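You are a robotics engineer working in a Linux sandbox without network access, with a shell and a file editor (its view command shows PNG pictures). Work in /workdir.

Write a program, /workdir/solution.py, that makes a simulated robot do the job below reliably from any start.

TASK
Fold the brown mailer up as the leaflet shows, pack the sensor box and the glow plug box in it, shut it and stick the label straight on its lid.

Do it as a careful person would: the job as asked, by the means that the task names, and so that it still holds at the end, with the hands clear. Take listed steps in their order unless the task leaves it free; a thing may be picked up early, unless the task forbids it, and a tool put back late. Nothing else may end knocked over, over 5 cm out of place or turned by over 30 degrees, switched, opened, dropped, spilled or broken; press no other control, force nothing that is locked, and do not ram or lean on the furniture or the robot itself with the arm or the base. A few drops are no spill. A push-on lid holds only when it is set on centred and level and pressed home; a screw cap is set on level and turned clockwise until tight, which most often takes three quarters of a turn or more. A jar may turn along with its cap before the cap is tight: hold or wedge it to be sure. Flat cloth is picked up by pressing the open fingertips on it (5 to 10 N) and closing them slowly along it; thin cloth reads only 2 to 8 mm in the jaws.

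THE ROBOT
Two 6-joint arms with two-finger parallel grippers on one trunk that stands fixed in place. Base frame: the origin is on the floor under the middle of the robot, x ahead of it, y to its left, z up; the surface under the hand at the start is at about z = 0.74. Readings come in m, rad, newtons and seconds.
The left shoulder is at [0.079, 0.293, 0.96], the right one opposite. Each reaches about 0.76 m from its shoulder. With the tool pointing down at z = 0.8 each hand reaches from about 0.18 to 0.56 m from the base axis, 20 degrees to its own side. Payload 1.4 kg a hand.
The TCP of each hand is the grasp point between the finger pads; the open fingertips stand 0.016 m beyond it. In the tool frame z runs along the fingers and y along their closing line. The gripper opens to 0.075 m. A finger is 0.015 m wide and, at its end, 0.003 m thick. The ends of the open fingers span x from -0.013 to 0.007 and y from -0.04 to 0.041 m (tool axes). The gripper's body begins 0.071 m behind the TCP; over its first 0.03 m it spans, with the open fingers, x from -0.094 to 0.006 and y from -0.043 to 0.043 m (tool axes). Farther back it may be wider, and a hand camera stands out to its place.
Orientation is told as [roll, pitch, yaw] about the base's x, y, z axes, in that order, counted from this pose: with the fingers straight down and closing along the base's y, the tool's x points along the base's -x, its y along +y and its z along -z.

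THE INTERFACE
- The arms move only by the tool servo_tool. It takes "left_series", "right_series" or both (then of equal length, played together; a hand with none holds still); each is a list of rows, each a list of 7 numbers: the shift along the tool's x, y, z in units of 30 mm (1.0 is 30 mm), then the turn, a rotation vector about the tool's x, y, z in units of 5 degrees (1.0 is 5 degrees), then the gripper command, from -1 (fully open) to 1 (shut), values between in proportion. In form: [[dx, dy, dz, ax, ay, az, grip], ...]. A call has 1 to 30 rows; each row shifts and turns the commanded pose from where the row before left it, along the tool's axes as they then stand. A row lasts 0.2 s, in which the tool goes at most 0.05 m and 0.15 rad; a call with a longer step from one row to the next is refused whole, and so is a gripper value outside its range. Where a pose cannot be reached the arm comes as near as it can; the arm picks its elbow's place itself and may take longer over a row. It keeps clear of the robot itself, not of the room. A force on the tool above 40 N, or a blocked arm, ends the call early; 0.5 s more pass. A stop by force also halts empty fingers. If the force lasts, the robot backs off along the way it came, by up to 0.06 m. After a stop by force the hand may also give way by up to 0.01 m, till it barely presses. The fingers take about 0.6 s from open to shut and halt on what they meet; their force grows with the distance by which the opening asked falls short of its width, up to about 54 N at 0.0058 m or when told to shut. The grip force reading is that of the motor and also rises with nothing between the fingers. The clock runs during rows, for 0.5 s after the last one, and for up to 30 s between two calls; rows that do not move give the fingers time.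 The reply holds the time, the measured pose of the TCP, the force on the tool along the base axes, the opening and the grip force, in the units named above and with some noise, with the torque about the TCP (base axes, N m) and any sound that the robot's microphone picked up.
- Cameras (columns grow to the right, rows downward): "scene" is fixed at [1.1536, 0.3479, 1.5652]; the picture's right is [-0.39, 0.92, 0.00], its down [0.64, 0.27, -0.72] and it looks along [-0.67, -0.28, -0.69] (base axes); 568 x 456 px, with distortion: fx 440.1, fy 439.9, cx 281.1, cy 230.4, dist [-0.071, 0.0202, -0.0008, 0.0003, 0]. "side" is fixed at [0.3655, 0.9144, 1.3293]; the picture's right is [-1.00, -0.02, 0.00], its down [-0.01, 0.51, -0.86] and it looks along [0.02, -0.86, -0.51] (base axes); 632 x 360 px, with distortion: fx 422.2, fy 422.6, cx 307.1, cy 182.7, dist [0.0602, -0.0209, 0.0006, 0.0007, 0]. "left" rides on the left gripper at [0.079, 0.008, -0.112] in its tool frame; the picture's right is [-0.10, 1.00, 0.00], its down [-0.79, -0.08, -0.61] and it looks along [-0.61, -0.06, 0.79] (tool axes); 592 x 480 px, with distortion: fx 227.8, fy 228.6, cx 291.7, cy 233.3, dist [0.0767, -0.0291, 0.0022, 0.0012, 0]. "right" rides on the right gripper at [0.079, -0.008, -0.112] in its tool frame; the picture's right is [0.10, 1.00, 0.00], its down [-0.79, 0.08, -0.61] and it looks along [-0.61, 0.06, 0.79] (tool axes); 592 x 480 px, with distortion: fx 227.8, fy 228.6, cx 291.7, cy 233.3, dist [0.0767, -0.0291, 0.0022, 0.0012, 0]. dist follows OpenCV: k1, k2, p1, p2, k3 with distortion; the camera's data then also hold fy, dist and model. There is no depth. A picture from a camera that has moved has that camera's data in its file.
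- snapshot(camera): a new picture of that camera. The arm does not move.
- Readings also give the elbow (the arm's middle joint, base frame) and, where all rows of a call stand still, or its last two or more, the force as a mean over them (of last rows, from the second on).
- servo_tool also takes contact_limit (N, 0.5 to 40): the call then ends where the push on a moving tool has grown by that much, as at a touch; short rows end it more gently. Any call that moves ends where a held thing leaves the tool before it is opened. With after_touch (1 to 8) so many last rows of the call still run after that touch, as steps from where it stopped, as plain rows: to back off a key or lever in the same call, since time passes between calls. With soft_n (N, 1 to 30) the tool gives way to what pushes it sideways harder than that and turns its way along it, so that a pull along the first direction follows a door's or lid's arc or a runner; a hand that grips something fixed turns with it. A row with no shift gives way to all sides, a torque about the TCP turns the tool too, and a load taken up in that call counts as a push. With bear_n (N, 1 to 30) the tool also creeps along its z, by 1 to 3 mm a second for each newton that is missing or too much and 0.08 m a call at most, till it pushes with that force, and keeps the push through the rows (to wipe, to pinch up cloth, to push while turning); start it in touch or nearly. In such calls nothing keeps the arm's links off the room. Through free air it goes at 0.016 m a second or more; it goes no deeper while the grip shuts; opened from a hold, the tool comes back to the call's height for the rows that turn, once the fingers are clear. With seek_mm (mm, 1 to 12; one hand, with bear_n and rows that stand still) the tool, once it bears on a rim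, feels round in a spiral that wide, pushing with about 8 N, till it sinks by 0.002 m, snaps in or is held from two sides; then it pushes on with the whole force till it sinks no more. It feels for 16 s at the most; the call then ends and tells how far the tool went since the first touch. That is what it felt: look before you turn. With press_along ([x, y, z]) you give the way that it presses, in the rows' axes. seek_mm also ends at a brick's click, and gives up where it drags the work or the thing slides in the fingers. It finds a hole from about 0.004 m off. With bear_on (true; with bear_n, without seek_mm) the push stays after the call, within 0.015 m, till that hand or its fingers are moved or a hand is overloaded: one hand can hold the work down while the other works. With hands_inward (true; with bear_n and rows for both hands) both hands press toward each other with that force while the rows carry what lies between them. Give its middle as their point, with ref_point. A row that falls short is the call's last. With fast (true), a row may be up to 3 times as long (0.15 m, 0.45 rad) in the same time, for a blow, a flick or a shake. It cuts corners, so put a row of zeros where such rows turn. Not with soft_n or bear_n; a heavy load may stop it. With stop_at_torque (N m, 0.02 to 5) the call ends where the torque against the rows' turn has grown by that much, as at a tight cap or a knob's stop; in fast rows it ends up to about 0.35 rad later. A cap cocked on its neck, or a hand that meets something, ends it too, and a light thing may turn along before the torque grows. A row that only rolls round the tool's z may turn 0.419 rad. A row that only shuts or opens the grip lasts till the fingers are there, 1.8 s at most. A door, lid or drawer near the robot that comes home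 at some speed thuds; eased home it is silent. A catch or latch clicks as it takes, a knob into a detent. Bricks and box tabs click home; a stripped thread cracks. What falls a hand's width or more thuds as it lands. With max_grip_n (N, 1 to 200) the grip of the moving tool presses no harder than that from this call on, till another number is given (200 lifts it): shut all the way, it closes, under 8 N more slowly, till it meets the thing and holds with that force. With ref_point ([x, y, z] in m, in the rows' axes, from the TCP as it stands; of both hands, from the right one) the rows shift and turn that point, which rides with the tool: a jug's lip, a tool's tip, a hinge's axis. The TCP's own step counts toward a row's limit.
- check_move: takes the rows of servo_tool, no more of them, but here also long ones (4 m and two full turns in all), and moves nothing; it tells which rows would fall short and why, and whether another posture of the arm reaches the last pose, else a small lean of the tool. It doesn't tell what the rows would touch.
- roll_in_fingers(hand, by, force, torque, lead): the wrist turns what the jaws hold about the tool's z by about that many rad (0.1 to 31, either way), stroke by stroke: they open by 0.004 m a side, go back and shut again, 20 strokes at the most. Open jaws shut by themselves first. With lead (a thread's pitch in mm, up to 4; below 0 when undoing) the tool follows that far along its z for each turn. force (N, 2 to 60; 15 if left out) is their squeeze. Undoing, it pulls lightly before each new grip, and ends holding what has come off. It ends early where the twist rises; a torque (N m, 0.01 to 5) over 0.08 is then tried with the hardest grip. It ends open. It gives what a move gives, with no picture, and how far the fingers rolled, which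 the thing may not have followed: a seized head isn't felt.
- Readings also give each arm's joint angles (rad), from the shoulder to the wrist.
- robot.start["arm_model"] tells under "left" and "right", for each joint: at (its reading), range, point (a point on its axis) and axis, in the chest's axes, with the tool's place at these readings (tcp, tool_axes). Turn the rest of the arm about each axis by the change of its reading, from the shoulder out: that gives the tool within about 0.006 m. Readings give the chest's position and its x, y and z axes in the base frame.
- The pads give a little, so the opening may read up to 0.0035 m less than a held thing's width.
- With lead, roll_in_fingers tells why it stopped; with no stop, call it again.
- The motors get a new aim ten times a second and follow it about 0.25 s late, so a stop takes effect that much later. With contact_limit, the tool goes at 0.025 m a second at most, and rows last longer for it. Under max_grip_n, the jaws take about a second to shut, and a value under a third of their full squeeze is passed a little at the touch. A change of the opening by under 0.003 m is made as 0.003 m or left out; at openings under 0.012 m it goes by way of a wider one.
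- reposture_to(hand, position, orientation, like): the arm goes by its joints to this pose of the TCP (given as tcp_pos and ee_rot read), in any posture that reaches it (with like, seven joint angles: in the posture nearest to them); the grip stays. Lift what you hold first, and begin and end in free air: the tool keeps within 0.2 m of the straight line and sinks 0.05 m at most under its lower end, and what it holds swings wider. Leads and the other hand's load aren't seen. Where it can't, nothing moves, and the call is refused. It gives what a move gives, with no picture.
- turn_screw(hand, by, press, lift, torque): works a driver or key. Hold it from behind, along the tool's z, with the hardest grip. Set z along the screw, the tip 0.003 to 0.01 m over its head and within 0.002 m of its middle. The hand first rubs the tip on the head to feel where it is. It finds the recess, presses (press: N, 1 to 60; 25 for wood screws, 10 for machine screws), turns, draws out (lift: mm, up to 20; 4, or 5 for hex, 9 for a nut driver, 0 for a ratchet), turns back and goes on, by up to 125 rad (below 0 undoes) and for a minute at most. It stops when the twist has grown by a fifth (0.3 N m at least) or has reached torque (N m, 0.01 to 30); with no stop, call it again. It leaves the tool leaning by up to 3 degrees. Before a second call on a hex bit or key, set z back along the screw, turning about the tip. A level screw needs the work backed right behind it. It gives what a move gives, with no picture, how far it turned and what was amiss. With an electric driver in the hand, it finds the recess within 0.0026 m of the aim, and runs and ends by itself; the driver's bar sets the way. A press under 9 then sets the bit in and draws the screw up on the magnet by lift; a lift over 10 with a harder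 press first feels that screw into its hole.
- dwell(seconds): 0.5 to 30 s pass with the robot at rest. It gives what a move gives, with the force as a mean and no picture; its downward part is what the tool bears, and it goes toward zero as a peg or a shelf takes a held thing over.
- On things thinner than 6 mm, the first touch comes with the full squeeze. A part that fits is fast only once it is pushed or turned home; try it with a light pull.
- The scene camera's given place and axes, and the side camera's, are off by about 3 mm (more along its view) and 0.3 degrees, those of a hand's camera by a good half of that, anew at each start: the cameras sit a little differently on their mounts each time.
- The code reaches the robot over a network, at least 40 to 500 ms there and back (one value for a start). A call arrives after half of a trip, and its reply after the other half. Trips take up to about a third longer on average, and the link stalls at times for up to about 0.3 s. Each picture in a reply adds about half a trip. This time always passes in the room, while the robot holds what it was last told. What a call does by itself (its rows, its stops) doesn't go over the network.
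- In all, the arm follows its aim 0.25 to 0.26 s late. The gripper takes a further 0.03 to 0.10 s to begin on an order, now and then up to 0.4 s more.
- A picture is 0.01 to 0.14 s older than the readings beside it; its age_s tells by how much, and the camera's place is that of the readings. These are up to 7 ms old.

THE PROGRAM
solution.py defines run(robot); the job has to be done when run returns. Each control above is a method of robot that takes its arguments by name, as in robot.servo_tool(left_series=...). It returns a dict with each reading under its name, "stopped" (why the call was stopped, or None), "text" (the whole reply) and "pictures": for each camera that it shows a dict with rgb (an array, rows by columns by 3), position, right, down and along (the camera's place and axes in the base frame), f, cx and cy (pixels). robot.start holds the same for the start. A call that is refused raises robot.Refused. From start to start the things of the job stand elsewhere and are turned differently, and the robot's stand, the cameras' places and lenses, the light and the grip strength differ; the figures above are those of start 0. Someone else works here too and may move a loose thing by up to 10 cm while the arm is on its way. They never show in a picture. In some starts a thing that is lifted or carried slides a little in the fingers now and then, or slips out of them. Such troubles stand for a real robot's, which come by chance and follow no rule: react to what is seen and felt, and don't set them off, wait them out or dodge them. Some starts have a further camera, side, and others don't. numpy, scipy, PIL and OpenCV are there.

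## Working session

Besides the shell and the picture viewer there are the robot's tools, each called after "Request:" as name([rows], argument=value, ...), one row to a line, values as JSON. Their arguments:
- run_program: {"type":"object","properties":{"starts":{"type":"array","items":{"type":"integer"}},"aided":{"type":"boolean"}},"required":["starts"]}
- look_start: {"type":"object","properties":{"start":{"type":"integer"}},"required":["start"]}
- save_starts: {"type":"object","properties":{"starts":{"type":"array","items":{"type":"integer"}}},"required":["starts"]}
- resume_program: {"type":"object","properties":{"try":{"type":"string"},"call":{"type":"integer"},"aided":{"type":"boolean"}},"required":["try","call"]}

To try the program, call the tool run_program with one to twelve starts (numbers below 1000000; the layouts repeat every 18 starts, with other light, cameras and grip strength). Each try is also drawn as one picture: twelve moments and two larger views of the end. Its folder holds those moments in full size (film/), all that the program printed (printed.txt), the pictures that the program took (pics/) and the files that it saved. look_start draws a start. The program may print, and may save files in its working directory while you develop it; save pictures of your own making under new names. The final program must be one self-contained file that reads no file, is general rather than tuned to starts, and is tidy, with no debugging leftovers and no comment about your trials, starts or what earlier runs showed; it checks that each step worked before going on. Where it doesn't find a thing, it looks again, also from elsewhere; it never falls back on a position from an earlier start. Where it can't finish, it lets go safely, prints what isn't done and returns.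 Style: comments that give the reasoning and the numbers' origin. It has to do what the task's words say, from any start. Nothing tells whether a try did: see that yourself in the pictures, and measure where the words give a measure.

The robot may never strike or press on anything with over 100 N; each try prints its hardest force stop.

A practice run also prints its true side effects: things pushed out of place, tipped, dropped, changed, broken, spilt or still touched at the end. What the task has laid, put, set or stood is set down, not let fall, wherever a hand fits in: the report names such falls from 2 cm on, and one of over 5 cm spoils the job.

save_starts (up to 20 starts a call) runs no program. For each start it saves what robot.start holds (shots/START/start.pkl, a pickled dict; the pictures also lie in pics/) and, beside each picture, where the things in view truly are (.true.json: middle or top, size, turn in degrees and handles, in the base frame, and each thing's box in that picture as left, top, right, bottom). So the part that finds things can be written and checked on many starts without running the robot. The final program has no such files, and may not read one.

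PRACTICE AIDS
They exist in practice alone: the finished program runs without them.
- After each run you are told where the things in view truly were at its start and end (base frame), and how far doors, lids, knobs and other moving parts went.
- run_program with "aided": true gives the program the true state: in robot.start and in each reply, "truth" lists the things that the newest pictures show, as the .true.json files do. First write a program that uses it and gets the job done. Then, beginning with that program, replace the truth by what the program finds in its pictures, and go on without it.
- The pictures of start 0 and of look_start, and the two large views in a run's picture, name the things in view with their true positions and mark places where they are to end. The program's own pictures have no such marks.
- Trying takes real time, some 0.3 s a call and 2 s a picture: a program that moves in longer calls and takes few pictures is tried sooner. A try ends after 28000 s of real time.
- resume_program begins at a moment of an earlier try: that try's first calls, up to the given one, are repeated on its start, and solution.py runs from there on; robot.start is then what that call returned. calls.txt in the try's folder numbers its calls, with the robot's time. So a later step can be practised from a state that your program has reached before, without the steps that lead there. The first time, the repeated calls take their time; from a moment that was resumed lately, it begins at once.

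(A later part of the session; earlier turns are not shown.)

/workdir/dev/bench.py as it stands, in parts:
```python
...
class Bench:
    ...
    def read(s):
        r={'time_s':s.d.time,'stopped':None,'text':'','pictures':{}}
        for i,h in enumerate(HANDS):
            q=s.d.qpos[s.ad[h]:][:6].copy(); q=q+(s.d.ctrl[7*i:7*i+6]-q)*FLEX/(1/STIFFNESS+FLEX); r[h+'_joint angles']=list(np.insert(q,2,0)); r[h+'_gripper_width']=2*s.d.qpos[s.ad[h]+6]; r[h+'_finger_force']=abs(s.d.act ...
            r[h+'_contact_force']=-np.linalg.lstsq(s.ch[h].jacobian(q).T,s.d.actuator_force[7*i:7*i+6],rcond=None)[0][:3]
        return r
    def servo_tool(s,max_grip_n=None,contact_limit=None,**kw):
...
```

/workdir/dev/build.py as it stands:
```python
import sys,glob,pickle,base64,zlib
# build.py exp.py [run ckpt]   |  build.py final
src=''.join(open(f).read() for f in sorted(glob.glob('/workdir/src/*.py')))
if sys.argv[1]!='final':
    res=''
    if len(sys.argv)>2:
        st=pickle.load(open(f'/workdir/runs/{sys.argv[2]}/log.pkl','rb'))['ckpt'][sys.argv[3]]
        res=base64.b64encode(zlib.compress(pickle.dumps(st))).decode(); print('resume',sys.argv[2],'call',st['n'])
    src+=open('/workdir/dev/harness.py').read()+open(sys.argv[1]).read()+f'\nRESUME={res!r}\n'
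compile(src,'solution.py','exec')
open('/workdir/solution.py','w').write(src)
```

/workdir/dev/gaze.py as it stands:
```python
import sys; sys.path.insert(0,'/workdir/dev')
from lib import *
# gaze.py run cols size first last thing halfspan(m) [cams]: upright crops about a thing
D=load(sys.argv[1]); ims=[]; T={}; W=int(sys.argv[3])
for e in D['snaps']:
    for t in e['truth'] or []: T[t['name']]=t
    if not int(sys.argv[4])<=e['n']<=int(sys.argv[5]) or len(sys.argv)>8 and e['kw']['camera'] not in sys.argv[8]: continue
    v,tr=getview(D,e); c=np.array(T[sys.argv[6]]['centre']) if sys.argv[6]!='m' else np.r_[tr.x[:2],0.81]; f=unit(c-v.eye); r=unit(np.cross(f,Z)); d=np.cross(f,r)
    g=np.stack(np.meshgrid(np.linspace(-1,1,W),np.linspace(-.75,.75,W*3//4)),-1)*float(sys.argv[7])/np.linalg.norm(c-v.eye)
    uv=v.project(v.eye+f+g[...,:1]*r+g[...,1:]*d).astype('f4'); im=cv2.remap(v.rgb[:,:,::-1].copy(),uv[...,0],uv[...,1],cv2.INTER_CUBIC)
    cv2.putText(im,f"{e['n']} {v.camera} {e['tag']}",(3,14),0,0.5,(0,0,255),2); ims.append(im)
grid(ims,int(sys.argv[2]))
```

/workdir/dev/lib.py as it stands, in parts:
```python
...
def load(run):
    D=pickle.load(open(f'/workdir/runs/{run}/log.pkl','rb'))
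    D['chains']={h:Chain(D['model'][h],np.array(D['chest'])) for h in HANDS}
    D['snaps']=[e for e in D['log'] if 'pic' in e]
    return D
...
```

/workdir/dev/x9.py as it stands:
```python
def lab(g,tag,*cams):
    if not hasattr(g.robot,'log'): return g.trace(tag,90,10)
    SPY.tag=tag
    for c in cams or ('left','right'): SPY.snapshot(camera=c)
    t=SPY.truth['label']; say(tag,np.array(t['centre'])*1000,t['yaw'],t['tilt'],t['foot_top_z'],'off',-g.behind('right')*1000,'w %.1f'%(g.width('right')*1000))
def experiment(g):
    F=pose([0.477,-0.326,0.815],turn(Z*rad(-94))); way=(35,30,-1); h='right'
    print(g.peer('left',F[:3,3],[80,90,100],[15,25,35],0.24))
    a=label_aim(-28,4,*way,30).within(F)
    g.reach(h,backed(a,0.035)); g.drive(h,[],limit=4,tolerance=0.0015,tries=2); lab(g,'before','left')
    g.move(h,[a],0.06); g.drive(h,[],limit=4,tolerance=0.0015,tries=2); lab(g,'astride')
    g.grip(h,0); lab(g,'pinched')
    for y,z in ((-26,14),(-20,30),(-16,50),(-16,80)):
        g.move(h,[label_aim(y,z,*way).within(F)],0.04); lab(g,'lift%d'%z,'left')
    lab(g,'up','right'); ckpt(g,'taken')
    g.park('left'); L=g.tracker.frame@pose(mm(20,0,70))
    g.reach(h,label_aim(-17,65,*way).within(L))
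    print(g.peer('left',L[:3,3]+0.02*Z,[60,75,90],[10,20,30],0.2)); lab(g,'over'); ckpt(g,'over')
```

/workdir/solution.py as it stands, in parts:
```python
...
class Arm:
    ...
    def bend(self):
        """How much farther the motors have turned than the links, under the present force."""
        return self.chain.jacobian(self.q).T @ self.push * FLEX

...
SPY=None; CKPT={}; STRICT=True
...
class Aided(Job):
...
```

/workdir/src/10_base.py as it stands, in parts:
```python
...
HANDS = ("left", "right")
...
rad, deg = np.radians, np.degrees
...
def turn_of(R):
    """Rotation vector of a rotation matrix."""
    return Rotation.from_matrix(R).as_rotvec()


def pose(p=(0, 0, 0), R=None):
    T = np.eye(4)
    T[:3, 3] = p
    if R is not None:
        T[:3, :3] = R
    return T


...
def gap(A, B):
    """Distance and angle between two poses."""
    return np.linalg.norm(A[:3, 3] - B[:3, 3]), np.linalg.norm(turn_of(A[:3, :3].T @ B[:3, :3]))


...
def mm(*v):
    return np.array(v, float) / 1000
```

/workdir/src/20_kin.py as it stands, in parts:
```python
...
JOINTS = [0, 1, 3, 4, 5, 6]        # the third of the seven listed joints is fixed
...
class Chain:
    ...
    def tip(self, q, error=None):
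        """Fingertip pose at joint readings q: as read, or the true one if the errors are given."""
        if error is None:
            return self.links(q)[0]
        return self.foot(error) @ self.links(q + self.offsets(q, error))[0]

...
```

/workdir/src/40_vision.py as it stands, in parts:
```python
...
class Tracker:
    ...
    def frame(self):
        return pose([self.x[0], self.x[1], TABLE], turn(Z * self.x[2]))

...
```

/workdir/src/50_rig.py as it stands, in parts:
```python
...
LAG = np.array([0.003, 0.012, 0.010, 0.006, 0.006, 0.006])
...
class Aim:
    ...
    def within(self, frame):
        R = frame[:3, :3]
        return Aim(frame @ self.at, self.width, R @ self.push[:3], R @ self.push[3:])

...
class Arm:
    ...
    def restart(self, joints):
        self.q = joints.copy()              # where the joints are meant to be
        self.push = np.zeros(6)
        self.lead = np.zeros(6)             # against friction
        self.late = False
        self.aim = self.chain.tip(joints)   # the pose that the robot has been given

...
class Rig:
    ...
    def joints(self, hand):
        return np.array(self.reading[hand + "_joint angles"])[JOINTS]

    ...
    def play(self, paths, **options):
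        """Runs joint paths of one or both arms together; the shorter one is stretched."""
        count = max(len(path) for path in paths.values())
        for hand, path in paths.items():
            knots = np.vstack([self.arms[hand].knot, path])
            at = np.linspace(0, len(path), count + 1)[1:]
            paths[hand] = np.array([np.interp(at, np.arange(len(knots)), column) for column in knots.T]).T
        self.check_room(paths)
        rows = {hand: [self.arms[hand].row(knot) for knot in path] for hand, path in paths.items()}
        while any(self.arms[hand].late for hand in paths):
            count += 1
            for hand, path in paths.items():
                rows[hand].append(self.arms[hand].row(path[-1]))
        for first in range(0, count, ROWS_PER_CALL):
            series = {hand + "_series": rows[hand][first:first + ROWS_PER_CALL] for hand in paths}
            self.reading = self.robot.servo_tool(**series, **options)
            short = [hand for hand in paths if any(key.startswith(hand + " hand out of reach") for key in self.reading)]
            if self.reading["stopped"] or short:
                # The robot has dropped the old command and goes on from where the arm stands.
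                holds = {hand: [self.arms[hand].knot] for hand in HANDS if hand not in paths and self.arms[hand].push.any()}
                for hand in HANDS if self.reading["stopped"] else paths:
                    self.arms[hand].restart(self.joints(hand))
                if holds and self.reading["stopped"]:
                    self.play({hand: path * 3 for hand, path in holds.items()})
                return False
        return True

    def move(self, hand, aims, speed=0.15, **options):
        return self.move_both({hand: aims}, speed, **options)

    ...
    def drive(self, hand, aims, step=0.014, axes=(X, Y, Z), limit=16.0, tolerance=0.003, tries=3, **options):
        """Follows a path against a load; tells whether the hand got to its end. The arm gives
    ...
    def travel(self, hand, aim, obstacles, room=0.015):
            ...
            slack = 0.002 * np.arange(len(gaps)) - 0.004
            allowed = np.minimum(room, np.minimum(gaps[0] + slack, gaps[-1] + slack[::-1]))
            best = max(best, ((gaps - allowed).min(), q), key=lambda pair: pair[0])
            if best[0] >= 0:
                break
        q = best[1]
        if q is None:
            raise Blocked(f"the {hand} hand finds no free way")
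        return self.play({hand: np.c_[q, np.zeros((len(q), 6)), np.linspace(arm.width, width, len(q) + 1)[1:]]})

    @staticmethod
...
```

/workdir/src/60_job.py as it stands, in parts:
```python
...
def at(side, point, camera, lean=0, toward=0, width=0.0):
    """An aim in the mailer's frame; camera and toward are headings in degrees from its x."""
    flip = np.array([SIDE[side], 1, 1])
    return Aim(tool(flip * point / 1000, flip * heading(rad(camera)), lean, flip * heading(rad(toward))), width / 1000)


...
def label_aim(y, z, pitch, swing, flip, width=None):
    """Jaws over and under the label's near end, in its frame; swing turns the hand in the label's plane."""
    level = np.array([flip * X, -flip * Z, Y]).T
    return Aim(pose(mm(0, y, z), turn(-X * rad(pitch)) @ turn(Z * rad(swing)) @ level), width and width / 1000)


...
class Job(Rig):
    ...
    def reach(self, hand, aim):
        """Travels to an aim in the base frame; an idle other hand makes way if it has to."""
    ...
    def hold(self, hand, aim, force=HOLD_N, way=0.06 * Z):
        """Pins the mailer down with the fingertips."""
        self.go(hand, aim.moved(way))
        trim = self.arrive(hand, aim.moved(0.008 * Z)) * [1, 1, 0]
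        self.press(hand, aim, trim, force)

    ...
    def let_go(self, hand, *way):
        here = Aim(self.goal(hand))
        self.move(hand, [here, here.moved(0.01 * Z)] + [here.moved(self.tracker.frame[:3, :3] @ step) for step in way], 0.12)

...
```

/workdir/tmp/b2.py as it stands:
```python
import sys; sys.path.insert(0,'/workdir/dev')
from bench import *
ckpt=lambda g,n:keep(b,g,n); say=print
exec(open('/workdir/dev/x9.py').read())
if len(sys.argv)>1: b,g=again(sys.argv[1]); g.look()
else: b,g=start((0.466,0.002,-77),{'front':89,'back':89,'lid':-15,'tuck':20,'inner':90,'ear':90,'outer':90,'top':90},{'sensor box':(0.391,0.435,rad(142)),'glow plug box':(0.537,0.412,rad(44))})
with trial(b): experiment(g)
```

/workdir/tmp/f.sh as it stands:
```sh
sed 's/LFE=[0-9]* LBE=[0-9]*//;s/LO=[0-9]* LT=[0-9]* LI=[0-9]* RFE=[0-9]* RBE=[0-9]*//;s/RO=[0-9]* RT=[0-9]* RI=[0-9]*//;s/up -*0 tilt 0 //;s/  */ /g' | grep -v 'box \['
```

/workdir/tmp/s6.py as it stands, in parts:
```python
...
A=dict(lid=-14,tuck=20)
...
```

```bash
cd /workdir && cat > dev/drift.py <<'E'
import sys; sys.path.insert(0,'/workdir/dev')
from lib import *
np.set_printoptions(precision=1)
last={h:np.zeros(6) for h in HANDS}; prev={h:0 for h in HANDS}
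for run in sys.argv[1:]:
  D=load(run)
  for e in D['log']:
    if e['name']=='servo_tool':
        for h in HANDS:
            if h+'_series' in e['kw'] and not e['push'][h].any():
                ch=D['chains'][h]; q=np.array(e['r'][h+'_joint angles'])[JOINTS]; qd=e['qd'][h]; A,B=ch.tip(qd),ch.tip(q)
                d=np.r_[(B-A)[:3,3]*1000,deg(turn_of(B[:3,:3]@A[:3,:3].T))]
                if np.abs(d-last[h])[3:].max()>0.9: print(run[:3],prev[h],e['n'],h[0],d,((q-qd)*1000).round()); last[h]=d
                prev[h]=e['n']
E
python3 dev/drift.py 047_start1 048_start1 | grep " r "
```

```text
047 0 552 r [-0.2 -0.7 -9.3 -1.   2.  -0.3] [  2.  32. -22.  26.  10.   4.]
047 553 556 r [ -7.2  -0.5 -14.3  -0.9   3.   -0.1] [ 4. 25.  3. 19. -2. 10.]
047 556 561 r [-2.  -2.3 -7.  -0.4  1.6 -0.3] [-3.  9. -1. 17. -1.  7.]
047 564 567 r [ -7.1  -3.5 -10.3  -1.1   2.7   0. ] [ -4.  20. -13.  63.  16. -26.]
047 567 568 r [ -1.2 -16.7  -8.9  -3.1   2.6  -2.7] [-22.  -4.  -4.  63.  59.  -8.]
047 568 584 r [ 3.2 -3.8 -2.  -0.5 -0.1 -0.5] [ -8.   4.  -6.  10.   7. -10.]
047 584 586 r [-7.5 -2.3 -8.8 -1.2  2.4  0. ] [  1.   9.  -2.  52.  14. -19.]
047 598 622 r [-3.   0.3 -2.6 -0.1  0.3 -0.2] [  5.   3.   9. -10.   1.  10.]
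047 622 623 r [-8.6 -4.4 -5.  -1.1  1.7 -0.3] [ 4.  5.  9. 18.  1. 10.]
047 623 624 r [-12.   -5.5  -8.2  -1.5   3.2   0.2] [ 1. 20. -2. 44. -9. -0.]
047 634 635 r [ -4.1  -2.  -13.9  -1.    2.3   0.2] [-1. 28. -6. 25. -2. -4.]
```

```bash
cd /workdir && python3 - <<'E'
import sys; sys.path.insert(0,'/workdir/dev')
from lib import *
np.set_printoptions(precision=1)
for run,lo,hi in (('024',0,79),('034',79,201),('036',201,311),('041',311,350),('042',350,432),('043',432,472)):
  D=load(run+'_start1')
  for e in D['log']:
    if e['name']=='servo_tool' and lo<e['n']<=hi:
        x=[k for k in e['r'] if 'reach' in k]
        if e['r']['stopped'] or x: print(run,e['n'],'STOP',e['r']['stopped'],x)
        for h in HANDS:
            if len(e['kw'].get(h+'_series',[]))>11 and not e['push'][h].any():
                ch=D['chains'][h]; q=np.array(e['r'][h+'_joint angles'])[JOINTS]; qd=e['qd'][h]; A,B=ch.tip(qd),ch.tip(q)
                print(f"{e['n']}{h[0]}:{np.linalg.norm((B-A)[:3,3])*1000:.0f}/{deg(gap(A,B)[1]):.1f}",end=' ')
  print()
E
```

```text
8l:1/0.5 12l:2/0.3 21r:2/0.5 25r:1/0.2 024 61 STOP stopped in row 9 (left hand): the held thing left the tool; the commanded pose is now the measured one []
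024 75 STOP stopped in row 6 (left hand): the held thing left the tool; the commanded pose is now the measured one []

80r:5/0.7 84l:9/1.4 132l:5/1.7 163r:5/0.3 172l:4/1.1 180l:10/1.8 
203l:5/1.5 213r:2/0.5 253r:4/0.3 265r:2/0.4 
341l:3/1.5 343r:1/0.3 
351r:2/0.1 358r:2/0.5 
043 439 STOP stopped in row 2 (left hand): the held thing left the tool; the commanded pose is now the measured one []
451l:1/0.3 460l:2/0.5 461r:14/2.6 468r:3/2.1 
```

```bash
cd /workdir && python3 - <<'E'
s=open('src/50_rig.py').read()
s=s.replace('''        return self.play({hand: np.c_[q, np.zeros((len(q), 6)), np.linspace(arm.width, width, len(q) + 1)[1:]]})
''','''        done = self.play({hand: np.c_[q, np.zeros((len(q), 6)), np.linspace(arm.width, width, len(q) + 1)[1:]]})
        # A stop leaves the robot's own command a little off ours. In free air the joints show by how much.
        if done and (np.abs(self.joints(hand) - arm.q) > 0.008 + 1.5 * LAG).any():
            arm.aim, arm.q = chain.tip(self.joints(hand) + arm.lead), self.joints(hand)
            self.play({hand: [np.r_[last, np.zeros(6), width]] * 2})
        return done
''')
s=s.replace('''            self.reading = self.robot.servo_tool(**series, **options)
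''','''            before = {hand: self.joints(hand) for hand in HANDS}
            self.reading = self.robot.servo_tool(**series, **options)
''')
s=s.replace('''                    self.arms[hand].restart(self.joints(hand))
''','''                    self.arms[hand].restart(self.joints(hand) if hand in paths else before[hand])
''')
open('src/50_rig.py','w').write(s)
s=open('dev/x9.py').read()
s=s[:s.index('def experiment')]+'''def experiment(g):
    way=(45,30,-1); h='right'; L=g.tracker.frame@pose(mm(20,0,69))
    g.reach(h,label_aim(-6,72,*way).within(L)); g.drive(h,[],limit=4,tolerance=0.0015,tries=2); lab(g,'over','left')
    for y,z in ((-6,53),(-18,34),(-22.7,19),(-23.7,10.4)):
        g.move(h,[label_aim(y,z,*way).within(L)],0.04); lab(g,'down%d'%z,'left')
    ckpt(g,'laid')
    g.hold('left',at('left',(-20,4,68),0,25,20),8,mm(-15,0,35)); lab(g,'held','left')
    g.move(h,[label_aim(-21,14,*way,14).within(L)],0.04); lab(g,'open')
    g.move(h,[label_aim(-36,15,*way).within(L)],0.03); lab(g,'back1','left')
    g.move(h,[label_aim(-60,20,*way).within(L)],0.03); lab(g,'back2')
    g.let_go('left',mm(-15,0,35)); lab(g,'free')
'''
open('dev/x9.py','w').write(s)
E
python3 tmp/b2.py shut | sh tmp/f.sh | cut -c1-150 | tail -9;python3 dev/build.py dev/x9.py 048_start1 over
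```

```text
down34 t=258 (413,19,-88) front=88 back=91 lid=92 tuck=87 LW=88 RW=88 | 
down19 t=259 (413,19,-88) front=88 back=91 lid=92 tuck=87 LW=88 RW=88 | 
down10 t=261 (413,19,-88) front=88 back=90 lid=93 tuck=86 LW=88 RW=88 | lid/Rb:1 
held t=267 (413,19,-88) front=88 back=90 lid=93 tuck=86 LW=88 RW=88 | lid/La:6 lid/Lb:1 lid/Rb:0 
open t=268 (413,19,-88) front=88 back=90 lid=93 tuck=86 LW=88 RW=88 | lid/La:6 lid/Lb:2 
back1 t=269 (413,19,-88) front=88 back=90 lid=93 tuck=86 LW=88 RW=88 | lid/La:6 lid/Lb:2 
back2 t=271 (413,19,-88) front=88 back=90 lid=93 tuck=86 LW=88 RW=88 | lid/La:6 lid/Lb:2 
free t=272 (413,19,-88) front=88 back=90 lid=92 tuck=86 LW=88 RW=88 | 
2s calls 12
resume 048_start1 call 703
```

```bash
cd /workdir && sed -i 's/,(-22.7,19),(-23.7,10.4))/,(-23,17))/; s/(-20,4,68)/(-20,22,68)/; s/label_aim(-21,14,/label_aim(-19,21,/; s/label_aim(-36,15,/label_aim(-32,26,/; s/label_aim(-60,20,/label_aim(-58,36,/' dev/x9.py && python3 tmp/b2.py shut | sh tmp/f.sh | cut -c1-150 | tail -7;python3 dev/build.py dev/x9.py 048_start1 over
```

```text
down17 t=260 (413,19,-88) front=88 back=91 lid=92 tuck=87 LW=88 RW=88 | 
held t=268 (413,19,-88) front=88 back=91 lid=92 tuck=87 LW=88 RW=88 | lid/La:5 lid/Lb:1 
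open t=269 (413,19,-88) front=88 back=91 lid=92 tuck=87 LW=88 RW=88 | lid/La:5 lid/Lb:1 
back1 t=270 (413,19,-88) front=88 back=91 lid=92 tuck=87 LW=88 RW=88 | lid/La:5 lid/Lb:1 
back2 t=272 (413,19,-88) front=88 back=91 lid=92 tuck=87 LW=88 RW=88 | lid/La:6 lid/Lb:1 
free t=273 (413,19,-88) front=88 back=91 lid=92 tuck=87 LW=88 RW=88 | 
2s calls 13
resume 048_start1 call 703
```

Request:
resume_program(try="048_start1", call=703, aided=true)

```text
start 1: the program ran to its end; ended at 907 s after 0 calls; force stops 0; side effects: po label is still touched; picture: runs/049_start1/film.png
truly, at the start (base frame, m): brown mailer middle [0.471, 0.086, 0.741], turned -44.0 degrees; sensor box middle [0.391, 0.435, 0.75], turned 142.0 degrees; brown mailer inside top [0.473, 0.089, 0.743], turned -44.0 degrees; glow plug box middle [0.525, 0.424, 0.749], turned 44.0 degrees; label middle [0.477, -0.326, 0.815], turned -94.0 degrees; brown mailer front wall middle [0.41, 0.024, 0.741], turned to 0.0 degrees (shut 90.0, open 0.0); brown mailer left front ear middle [0.329, 0.103, 0.741], turned to -0.0 degrees (shut 90.0, open 0.0); brown mailer left inner wall middle [0.326, 0.225, 0.741], turned to 0.0 degrees (shut 90.0, open 0.0); brown mailer left wall top middle [0.353, 0.2, 0.741], turned to 0.0 degrees (shut 90.0, open 0.0); brown mailer left outer wall middle [0.379, 0.174, 0.741], turned to -0.0 degrees (shut 90.0, open 0.0); brown mailer left back ear middle [0.448, 0.227, 0.741], turned to 0.0 degrees (shut 90.0, open 0.0); brown mailer right front ear middle [0.493, -0.055, 0.741], turned to -0.0 degrees (shut 90.0, open 0.0); brown mailer left lid wing middle [0.514, 0.285, 0.741], turned to 0.0 degrees (shut 90.0, open 0.0); brown mailer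 back wall middle [0.531, 0.149, 0.741], turned to -0.0 degrees (shut 90.0, open 0.0); brown mailer right outer wall middle [0.562, -0.002, 0.741], turned to -0.0 degrees (shut 90.0, open 0.0); brown mailer right wall top middle [0.589, -0.027, 0.741], turned to 0.0 degrees (shut 90.0, open 0.0)
truly, at the end (base frame, m): label middle [0.4, -0.006, 0.845], turned -94.0 degrees; brown mailer lid middle [0.404, 0.014, 0.806], turned to 91.4 degrees (shut 90.0, open 0.0); brown mailer left wall top middle [0.41, 0.104, 0.809], turned to 80.1 degrees (shut 90.0, open 0.0); brown mailer left lid wing middle [0.41, 0.094, 0.782], turned to 95.5 degrees (shut 90.0, open 0.0); brown mailer left inner wall middle [0.409, 0.101, 0.777], turned to 99.2 degrees (shut 90.0, open 0.0); brown mailer right wall top middle [0.398, -0.076, 0.809], turned to 82.4 degrees (shut 90.0, open 0.0); brown mailer left outer wall middle [0.41, 0.108, 0.775], turned to 89.7 degrees (shut 90.0, open 0.0); brown mailer left front ear middle [0.379, 0.106, 0.774], turned to 89.5 degrees (shut 90.0, open 0.0); brown mailer tuck flap middle [0.352, 0.018, 0.774], turned to 88.2 degrees (shut 90.0, open 0.0); brown mailer front wall middle [0.349, 0.018, 0.775], turned to 89.3 degrees (shut 90.0, open 0.0); brown mailer back wall middle [0.457, 0.011, 0.775], turned to 91.1 degrees (shut 90.0, open 0.0); brown mailer right inner wall middle [0.398, -0.072, 0.776], turned to 97.0 degrees (shut 90.0, open 0.0); brown mailer right outer wall middle [0.398, -0.079, 0.775], turned to 89.6 degrees (shut 90.0, open 0.0); label feeder middle [0.52, -0.329, 0.777], turned -94.0 degrees; mailer leaflet middle [0.856, 0.003, 0.873], turned -92.0 degrees
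truly, parts that move: brown mailer front wall turns from 90 (shut) to 0 (open) degrees: 0 at the start, 0 to 89.3 on the way, 89.3 at the end; brown mailer left front ear turns from 90 (shut) to 0 (open) degrees: -0 at the start, -0 to 89.5 on the way, 89.5 at the end; brown mailer left inner wall turns from 90 (shut) to 0 (open) degrees: 0 at the start, 0 to 99.2 on the way, 99.2 at the end; brown mailer left wall top turns from 90 (shut) to 0 (open) degrees: 0 at the start, 0 to 80.1 on the way, 80.1 at the end; brown mailer left outer wall turns from 90 (shut) to 0 (open) degrees: -0 at the start, -0 to 89.7 on the way, 89.7 at the end; brown mailer left back ear turns from 90 (shut) to 0 (open) degrees: 0 at the start, 0 to 0 on the way, 0 at the end; brown mailer right front ear turns from 90 (shut) to 0 (open) degrees: -0 at the start, -0 to 89.5 on the way, 89.5 at the end; brown mailer left lid wing turns from 90 (shut) to 0 (open) degrees: 0 at the start, 0 to 95.5 on the way, 95.5 at the end
Traceback (most recent call last):
  File "solution.py", line 1597, in run
    try: experiment(g)
         ~~~~~~~~~~^^^
  File "solution.py", line 1648, in experiment
    g.reach(h,label_aim(-6,72,*way).within(L)); g.drive(h,[],limit=4,tolerance=0.0015,tries=2); lab(g,'over','left')
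    ~~~~~~~^^^^^^^^^^^^^^^^^^^^^^^^^^^^^^^^^^^
  File "solution.py", line 1086, in reach
    self.travel(hand, aim, self.obstacles())
    ~~~~~~~~~~~^^^^^^^^^^^^^^^^^^^^^^^^^^^^^
  File "solution.py", line 871, in travel
    raise Failed(f"the {hand} hand cannot reach where it has to go")
<run_path>.Failed: the right hand cannot reach where it has to go
== ckpt end call 703 t=907
```

```bash
cd /workdir && sed -i 's/L=g.tracker.frame@pose(mm(20,0,69))/L=g.tracker.frame@pose(mm(20,0,69),turn(Z*rad(8)))/' dev/x9.py && cat > dev/dry.py <<'E'
# runs solution.py against an ideal robot that only follows its commands (reach and room checks)
import sys,os; os.chdir('/workdir/tmp'); exec(open('/workdir/solution.py').read())
class Ideal:
    start={}; Refused=RuntimeError
    def read(s):
        r=dict(SPY.last); r['stopped']=None; r.pop('heard',None)
        for h,a in SPY.rig.arms.items(): r[h+'_joint angles']=list(np.insert(a.q+a.bend(),2,0)); r[h+'_gripper_width']=a.width
        return r
    def servo_tool(s,**k): return s.read()
    dwell=servo_tool
    def snapshot(s,camera): return {'pictures':{camera:{'rgb':np.zeros((4,4,3),np.uint8)}}}
Aided.look=lambda s,*a:None; say=lambda *a:None
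run(Ideal())
E
python3 dev/build.py dev/x9.py 048_start1 over; python3 dev/dry.py | tail -4
```

```text
resume 048_start1 call 703
== ckpt laid call 712 t=907
== ckpt end call 727 t=907
```

Request:
resume_program(try="048_start1", call=703, aided=true)

```text
start 1: the program ran to its end; ended at 932 s after 29 calls; force stops 0; side effects: none; picture: runs/050_start1/film.png
truly, at the start (base frame, m): brown mailer middle [0.471, 0.086, 0.741], turned -44.0 degrees; sensor box middle [0.391, 0.435, 0.75], turned 142.0 degrees; brown mailer inside top [0.473, 0.089, 0.743], turned -44.0 degrees; glow plug box middle [0.525, 0.424, 0.749], turned 44.0 degrees; label middle [0.477, -0.326, 0.815], turned -94.0 degrees; brown mailer front wall middle [0.41, 0.024, 0.741], turned to 0.0 degrees (shut 90.0, open 0.0); brown mailer left front ear middle [0.329, 0.103, 0.741], turned to -0.0 degrees (shut 90.0, open 0.0); brown mailer left inner wall middle [0.326, 0.225, 0.741], turned to 0.0 degrees (shut 90.0, open 0.0); brown mailer left wall top middle [0.353, 0.2, 0.741], turned to 0.0 degrees (shut 90.0, open 0.0); brown mailer left outer wall middle [0.379, 0.174, 0.741], turned to -0.0 degrees (shut 90.0, open 0.0); brown mailer left back ear middle [0.448, 0.227, 0.741], turned to 0.0 degrees (shut 90.0, open 0.0); brown mailer right front ear middle [0.493, -0.055, 0.741], turned to -0.0 degrees (shut 90.0, open 0.0); brown mailer left lid wing middle [0.514, 0.285, 0.741], turned to 0.0 degrees (shut 90.0, open 0.0); brown mailer back wall middle [0.531, 0.149, 0.741], turned to -0.0 degrees (shut 90.0, open 0.0); brown mailer right outer wall middle [0.562, -0.002, 0.741], turned to -0.0 degrees (shut 90.0, open 0.0); brown mailer right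 wall top middle [0.589, -0.027, 0.741], turned to 0.0 degrees (shut 90.0, open 0.0)
truly, at the end (base frame, m): brown mailer middle [0.404, 0.015, 0.741], turned -94.0 degrees; label middle [0.407, -0.005, 0.808], turned -87.0 degrees; brown mailer lid middle [0.404, 0.014, 0.806], turned to 91.5 degrees (shut 90.0, open 0.0); brown mailer back wall middle [0.457, 0.011, 0.775], turned to 91.0 degrees (shut 90.0, open 0.0); brown mailer front wall middle [0.349, 0.018, 0.775], turned to 89.3 degrees (shut 90.0, open 0.0); brown mailer tuck flap middle [0.352, 0.018, 0.774], turned to 88.1 degrees (shut 90.0, open 0.0); brown mailer right wall top middle [0.398, -0.075, 0.809], turned to 82.4 degrees (shut 90.0, open 0.0); brown mailer left wall top middle [0.41, 0.104, 0.809], turned to 80.1 degrees (shut 90.0, open 0.0); brown mailer left lid wing middle [0.411, 0.094, 0.782], turned to 95.5 degrees (shut 90.0, open 0.0); brown mailer right inner wall middle [0.398, -0.072, 0.776], turned to 97.0 degrees (shut 90.0, open 0.0); brown mailer right outer wall middle [0.397, -0.079, 0.775], turned to 89.6 degrees (shut 90.0, open 0.0); brown mailer left inner wall middle [0.41, 0.101, 0.777], turned to 99.2 degrees (shut 90.0, open 0.0); brown mailer left outer wall middle [0.41, 0.108, 0.775], turned to 89.7 degrees (shut 90.0, open 0.0); label feeder middle [0.52, -0.329, 0.777], turned -94.0 degrees; mailer leaflet middle [0.856, 0.003, 0.873], turned -92.0 degrees
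truly, parts that move: brown mailer front wall turns from 90 (shut) to 0 (open) degrees: 0 at the start, 0 to 89.3 on the way, 89.3 at the end; brown mailer left front ear turns from 90 (shut) to 0 (open) degrees: -0 at the start, -0 to 89.5 on the way, 89.5 at the end; brown mailer left inner wall turns from 90 (shut) to 0 (open) degrees: 0 at the start, 0 to 99.2 on the way, 99.2 at the end; brown mailer left wall top turns from 90 (shut) to 0 (open) degrees: 0 at the start, 0 to 80.1 on the way, 80.1 at the end; brown mailer left outer wall turns from 90 (shut) to 0 (open) degrees: -0 at the start, -0 to 89.7 on the way, 89.7 at the end; brown mailer left back ear turns from 90 (shut) to 0 (open) degrees: 0 at the start, 0 to 0 on the way, 0 at the end; brown mailer right front ear turns from 90 (shut) to 0 (open) degrees: -0 at the start, -0 to 89.5 on the way, 89.5 at the end; brown mailer left lid wing turns from 90 (shut) to 0 (open) degrees: 0 at the start, 0 to 95.5 on the way, 95.5 at the end
[709 t=914] over [417.   0. 860.] -86.0 49 [0.83, 0.89] off [0.5 0.8 2. ] w 0.3
[711 t=916] down53 [417.  -3. 837.] -86.0 43 [0.809, 0.865] off [-2.2 -2.2 -5.2] w 0.3
[713 t=917] down34 [413.  -5. 828.] -86.0 25 [0.809, 0.847] off [-1.8 -2.2 -4.3] w 0.3
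[715 t=918] down17 [410.  -5. 820.] -87.0 2 [0.809, 0.831] off [-0.6 -2.4 -2.6] w 0.3
== ckpt laid call 715 t=918
[721 t=926] held [410.  -5. 820.] -87.0 7 [0.808, 0.831] off [-0.4 -2.5 -2.6] w 0.3
[724 t=927] open [409.  -5. 818.] -87.0 5 [0.808, 0.827] off [-0.6 -3.6 -5.2] w 14.3
[726 t=929] back1 [407.  -5. 810.] -87.0 5 [0.808, 0.812] off [-1.2 -0.9 -3.3] w 14.3
[729 t=930] back2 [407.  -5. 810.] -87.0 5 [0.808, 0.812] off [-0.5 -1.4 -3. ] w 14.3
[732 t=932] free [407.  -5. 808.] -87.0 3 [0.806, 0.81] off [-0.3 -1.3 -1.8] w 14.3
== ckpt end call 732 t=932
```

```bash
cd /workdir && python3 dev/gaze.py 050_start1 4 320 0 9999 label 0.08
```

```text
(no output)
```

View /workdir/tmp/a.png

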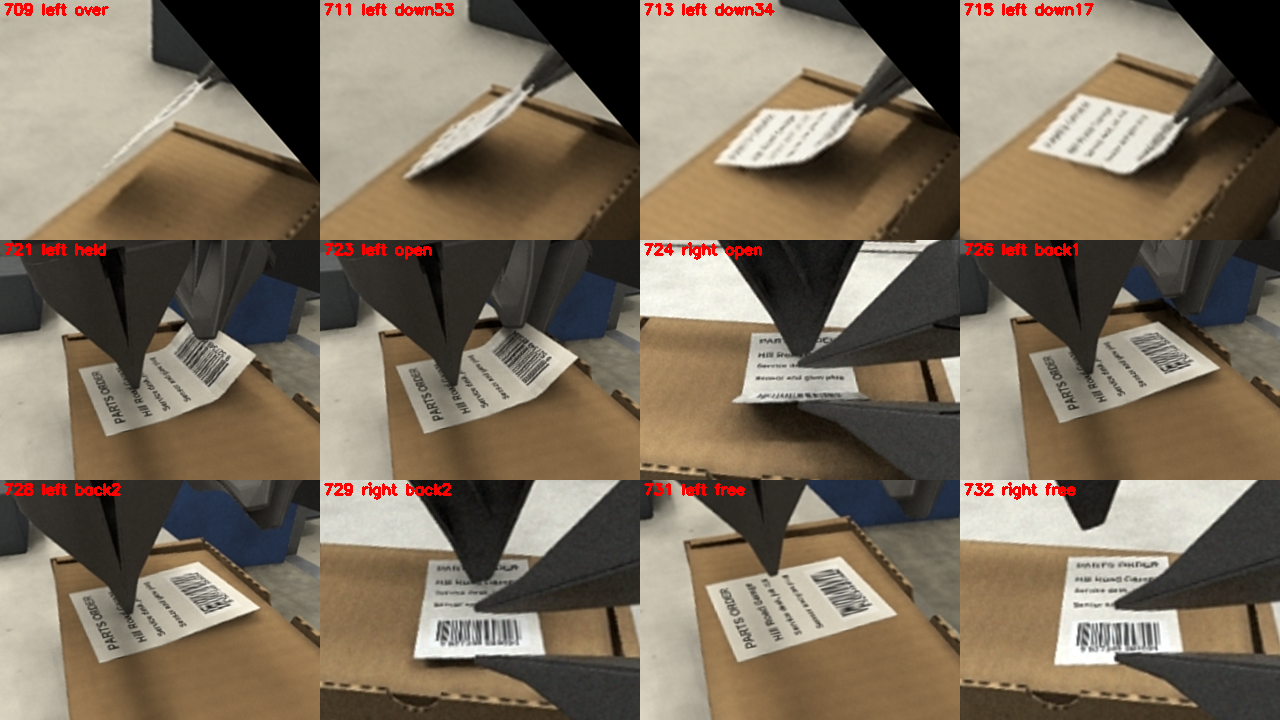

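```bash
cd /workdir && for r in 024 034 036 041 042 043; do echo "# $r"; sed -n '/^def experiment/,/^RESUME/p' runs/${r}_start1/solution.py | grep -v '^RESUME' | grep -v '^$' | tail -n +2 | cut -c1-330 | head -9; done; for r in 024 034; do grep -E "look|ckpt|cal|free|peak" runs/${r}_start1/printed.txt | cut -c1-140 | head -26; done
```

```text
# 024
    calibrate(g); ckpt(g,'cal')
    g.look('scene'); g.bring(np.array([0.41,0.06,rad(-24)])); ckpt(g,'placed')
    g.stroke('left','front'); g.look('scene'); g.stroke('left','tuck'); g.look('scene'); ckpt(g,'stroked')
    g.raise_back('left'); g.look(); ckpt(g,'back'); g.raise_front('right'); g.look(); ckpt(g,'front')
    g.bring(np.array([0.38,0.03,rad(-90)])); ckpt(g,'turned')
# 034
    g.film=('side',); g.show=('peak',)
    g.raise_back('left'); g.look('scene','side'); ckpt(g,'back')
    g.raise_front('right'); g.look('scene','side'); ckpt(g,'front')
    g.carry(np.array([0.405,0.10,rad(-90)])); g.look('scene','left'); ckpt(g,'turned')
    for h in ('left','right'): g.stroke(h,'inner'); g.look(h); g.park(h)
    ckpt(g,'inner'); g.hold_floor('right')
    for w in ('front','back'): g.fold_ear('right',w); g.look('right')
    ckpt(g,'ears'); g.show=None; g.film=('right','side')
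    roll(g,'right'); ckpt(g,'open'); g.grip('right',0.011); g.trace('pinch',0); g.grip('right',0); g.trace('pinch',0); ckpt(g,'pinch')
# 036
    g.film=('right',); g.show=('righted',); g.park('right')
    g.hold_front('right'); g.look('left')
    for w in ('front','back'): g.fold_ear('right',w); g.look('right')
    ckpt(g,'ears'); g.right_wall('right','back'); g.look('right'); g.show=None
    ckpt(g,'righted'); g.film=('right','side')
    roll(g,'right'); ckpt(g,'open')
    g.move('right',g.placed([roll_aim('right',77,22,0,22,32,8)]))
    for w in (0.017,0.013,0.010,0): g.grip('right',w,max_grip_n=200 if w==0 else 14); say('w',g.width('right')*1000,g.reading.get('right_finger_force')); g.trace('pinch',0)
    ckpt(g,'pinch')
# 041
    g.film=('right',); h='right'
    g.move(h,[backed(Aim(g.goal(h)),0.07)]); g.release('left'); g.park('left'); g.look('right')
    g.press_ridge(h); g.trace('free',0); ckpt(g,'right')
    g.hold_side('right',np.array([0.405,0.0,rad(-90)])); g.film=('left',); g.look('scene','left'); g.show=('rolled','pinched','slid','ridge')
    for w in ('front','back'): g.fold_ear('left',w); g.look('left')
    ckpt(g,'ears2'); g.roll_wall('left'); ckpt(g,'rolled2'); g.seat_tabs('left'); g.look('left'); g.press_ridge('left'); g.look('left')
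# 042
    g.hold_side('right',np.array([0.465,0.0,rad(-77)])); g.film=('left',); g.look('scene','left'); g.show=('rolled','pinched','slid','ridge')
    for w in ('front','back'): g.fold_ear('left',w); g.look('left')
    ckpt(g,'ears2'); g.roll_wall('left'); ckpt(g,'rolled2'); g.seat_tabs('left'); g.look('left'); g.press_ridge('left'); g.look('left')
    g.release('right'); g.press_ridge('right'); g.park('left'); g.park('right'); g.look()
# 043
    g.film=('left',); g.seat_tabs('left'); g.look('left'); g.press_ridge('left'); g.look('left')
    g.release('right'); g.park('left'); g.press_ridge('right'); g.park('right'); g.look()
[27 t=41] cal [81.9 95.9 85.  72.9 72.7 75.  79.2 91.4 73.7 78.1 76.3 67.5] (474,90,-44)  true (471,86,-44) 
== ckpt cal call 27 t=41
[28 t=41] look 0.96 (471,86,-44)  err [0.2 0.3] 0.3
[40 t=56] look 0.88 (420,71,-28)  err [0.3 0.2] 0.1
[50 t=65] look 0.88 (415,66,-26)  err [0.4 0.2] 0.1
== ckpt placed call 50 t=65
[64 t=90] free  | (417,68,-26) front=15
[65 t=90] look 0.91 (417,68,-26) front=15 err [-0.6 -0.4] 0.0
[78 t=110] free  | (416,64,-26) front=15 tuck=19
[79 t=110] look 0.86 (416,64,-26) front=15 tuck=19 err [-0.3  0.3] -0.1
== ckpt stroked call 79 t=110
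[134 t=156] free  | (415,59,-21) front=15 back=64 lid=4 tuck=19
[138 t=156] look 0.71 (415,59,-21) front=15 back=64 lid=4 tuck=19 err [0.4 0.3] 0.2
== ckpt back call 138 t=156
[172 t=192] free  | (415,59,-21) front=73 back=64 lid=4 tuck=19
[176 t=192] look 0.79 (415,59,-21) front=73 back=64 lid=4 tuck=19 err [ 1.  -0.6] 0.2
== ckpt front call 176 t=192
[185 t=204] look 0.59 (393,21,-64) front=60 back=62 lid=4 tuck=19 err [ 0.  -0.2] 0.4
[194 t=214] look 0.65 (387,21,-78) front=60 back=62 lid=4 tuck=19 err [-0.1 -0.2] 0.2
[204 t=223] look 0.65 (388,24,-88) front=60 back=62 lid=4 tuck=19 err [0.1 0.3] -0.1
== ckpt turned call 204 t=223
== ckpt end call 204 t=223
[126 t=182] peak  l off[-3.8 -3.7 11.8] F[3.6 -2.9 -8.9] w0 | (416,64,-26) front=15 back=146 lid=-30 tuck=19 LBE=-27 RBE=-27 RW=-4
[130 t=187] look 0.69 back=84 lid=-14 LBE=-13 err [0.1 0.2] 0.2
== ckpt back call 130 t=187
[158 t=246] peak  r off[-1.1 4.1 9.8] F[0.3 6.1 -5.6] w0 | front=145 LFE=-25 RFE=-25 RBE=-13 RW=-1
[162 t=251] look 0.88 front=87 LFE=-11 RFE=-11 err [-0.2 -0.7] 0.4
== ckpt front call 162 t=251
[179 t=269] look 0.72 (402,96,-91) back=81 err [ 0.1 -0. ] 0.5
== ckpt turned call 179 t=269
[189 t=291] look 0.34 (402,94,-91) LI=18 err [0.4 2. ] 0.5
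[200 t=312] look 0.34 RI=16 err [ 1.  -0.1] 0.5
== ckpt inner call 201 t=314
[226 t=349] look 0.41 front=82 RFE=86 err [ 1.8 -0.6] 0.3
[247 t=377] look 0.67 back=76 RBE=82 err [ 1.4 -0.8] 0.3
== ckpt ears call 247 t=377
== ckpt open call 285 t=407
== ckpt pinch call 291 t=410
[294 t=412] free  | RFE=86 RBE=82 RO=51 RT=33 RI=70
== ckpt end call 294 t=412
```

```bash
cd /workdir && cat tmp/lay.py | head -30; python3 tmp/lay.py
```

```text
import sys; sys.path.insert(0,'/workdir/dev')
from lib import *
ims=[]
for s in range(18):
    st=pickle.load(open(f'shots/{s}/start.pkl','rb')); v=View('scene',st['pictures']['scene'],None); c=0.004
    xs=np.arange(0.9,0.05,-c); ys=np.arange(0.65,-0.65,-c); P=np.stack([*np.meshgrid(xs,ys,indexing='ij'),np.full((len(xs),len(ys)),TABLE)],-1); uv=v.project(P).astype('f4')
    im=cv2.remap(v.rgb[:,:,::-1],uv[...,0],uv[...,1],cv2.INTER_LINEAR)
    px=lambda p:(int((0.65-p[1])/c),int((0.9-p[0])/c))
    for x in (0.2,0.4,0.6):
        for y in (-0.4,-0.2,0,0.2,0.4): cv2.circle(im,px((x,y)),1,(0,0,255),-1)
    T={t['name']:t for f in glob.glob(f'shots/{s}/pics/*.true.json') for t in json.load(open(f))['things']}
    l=T['label']; a=rad(l['yaw']); F=pose(l['centre'],turn(Z*a)); cv2.polylines(im,[np.array([px(p) for p in apply(F,mm(-28,-40,0)*np.array([[1,1,1],[-1,1,1],[-1,-1,1],[1,-1,1]]))])],True,(255,0,0))
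    cv2.putText(im,str(s),(3,14),0,0.5,(0,0,255),2); ims.append(im)
grid(ims,4)
```

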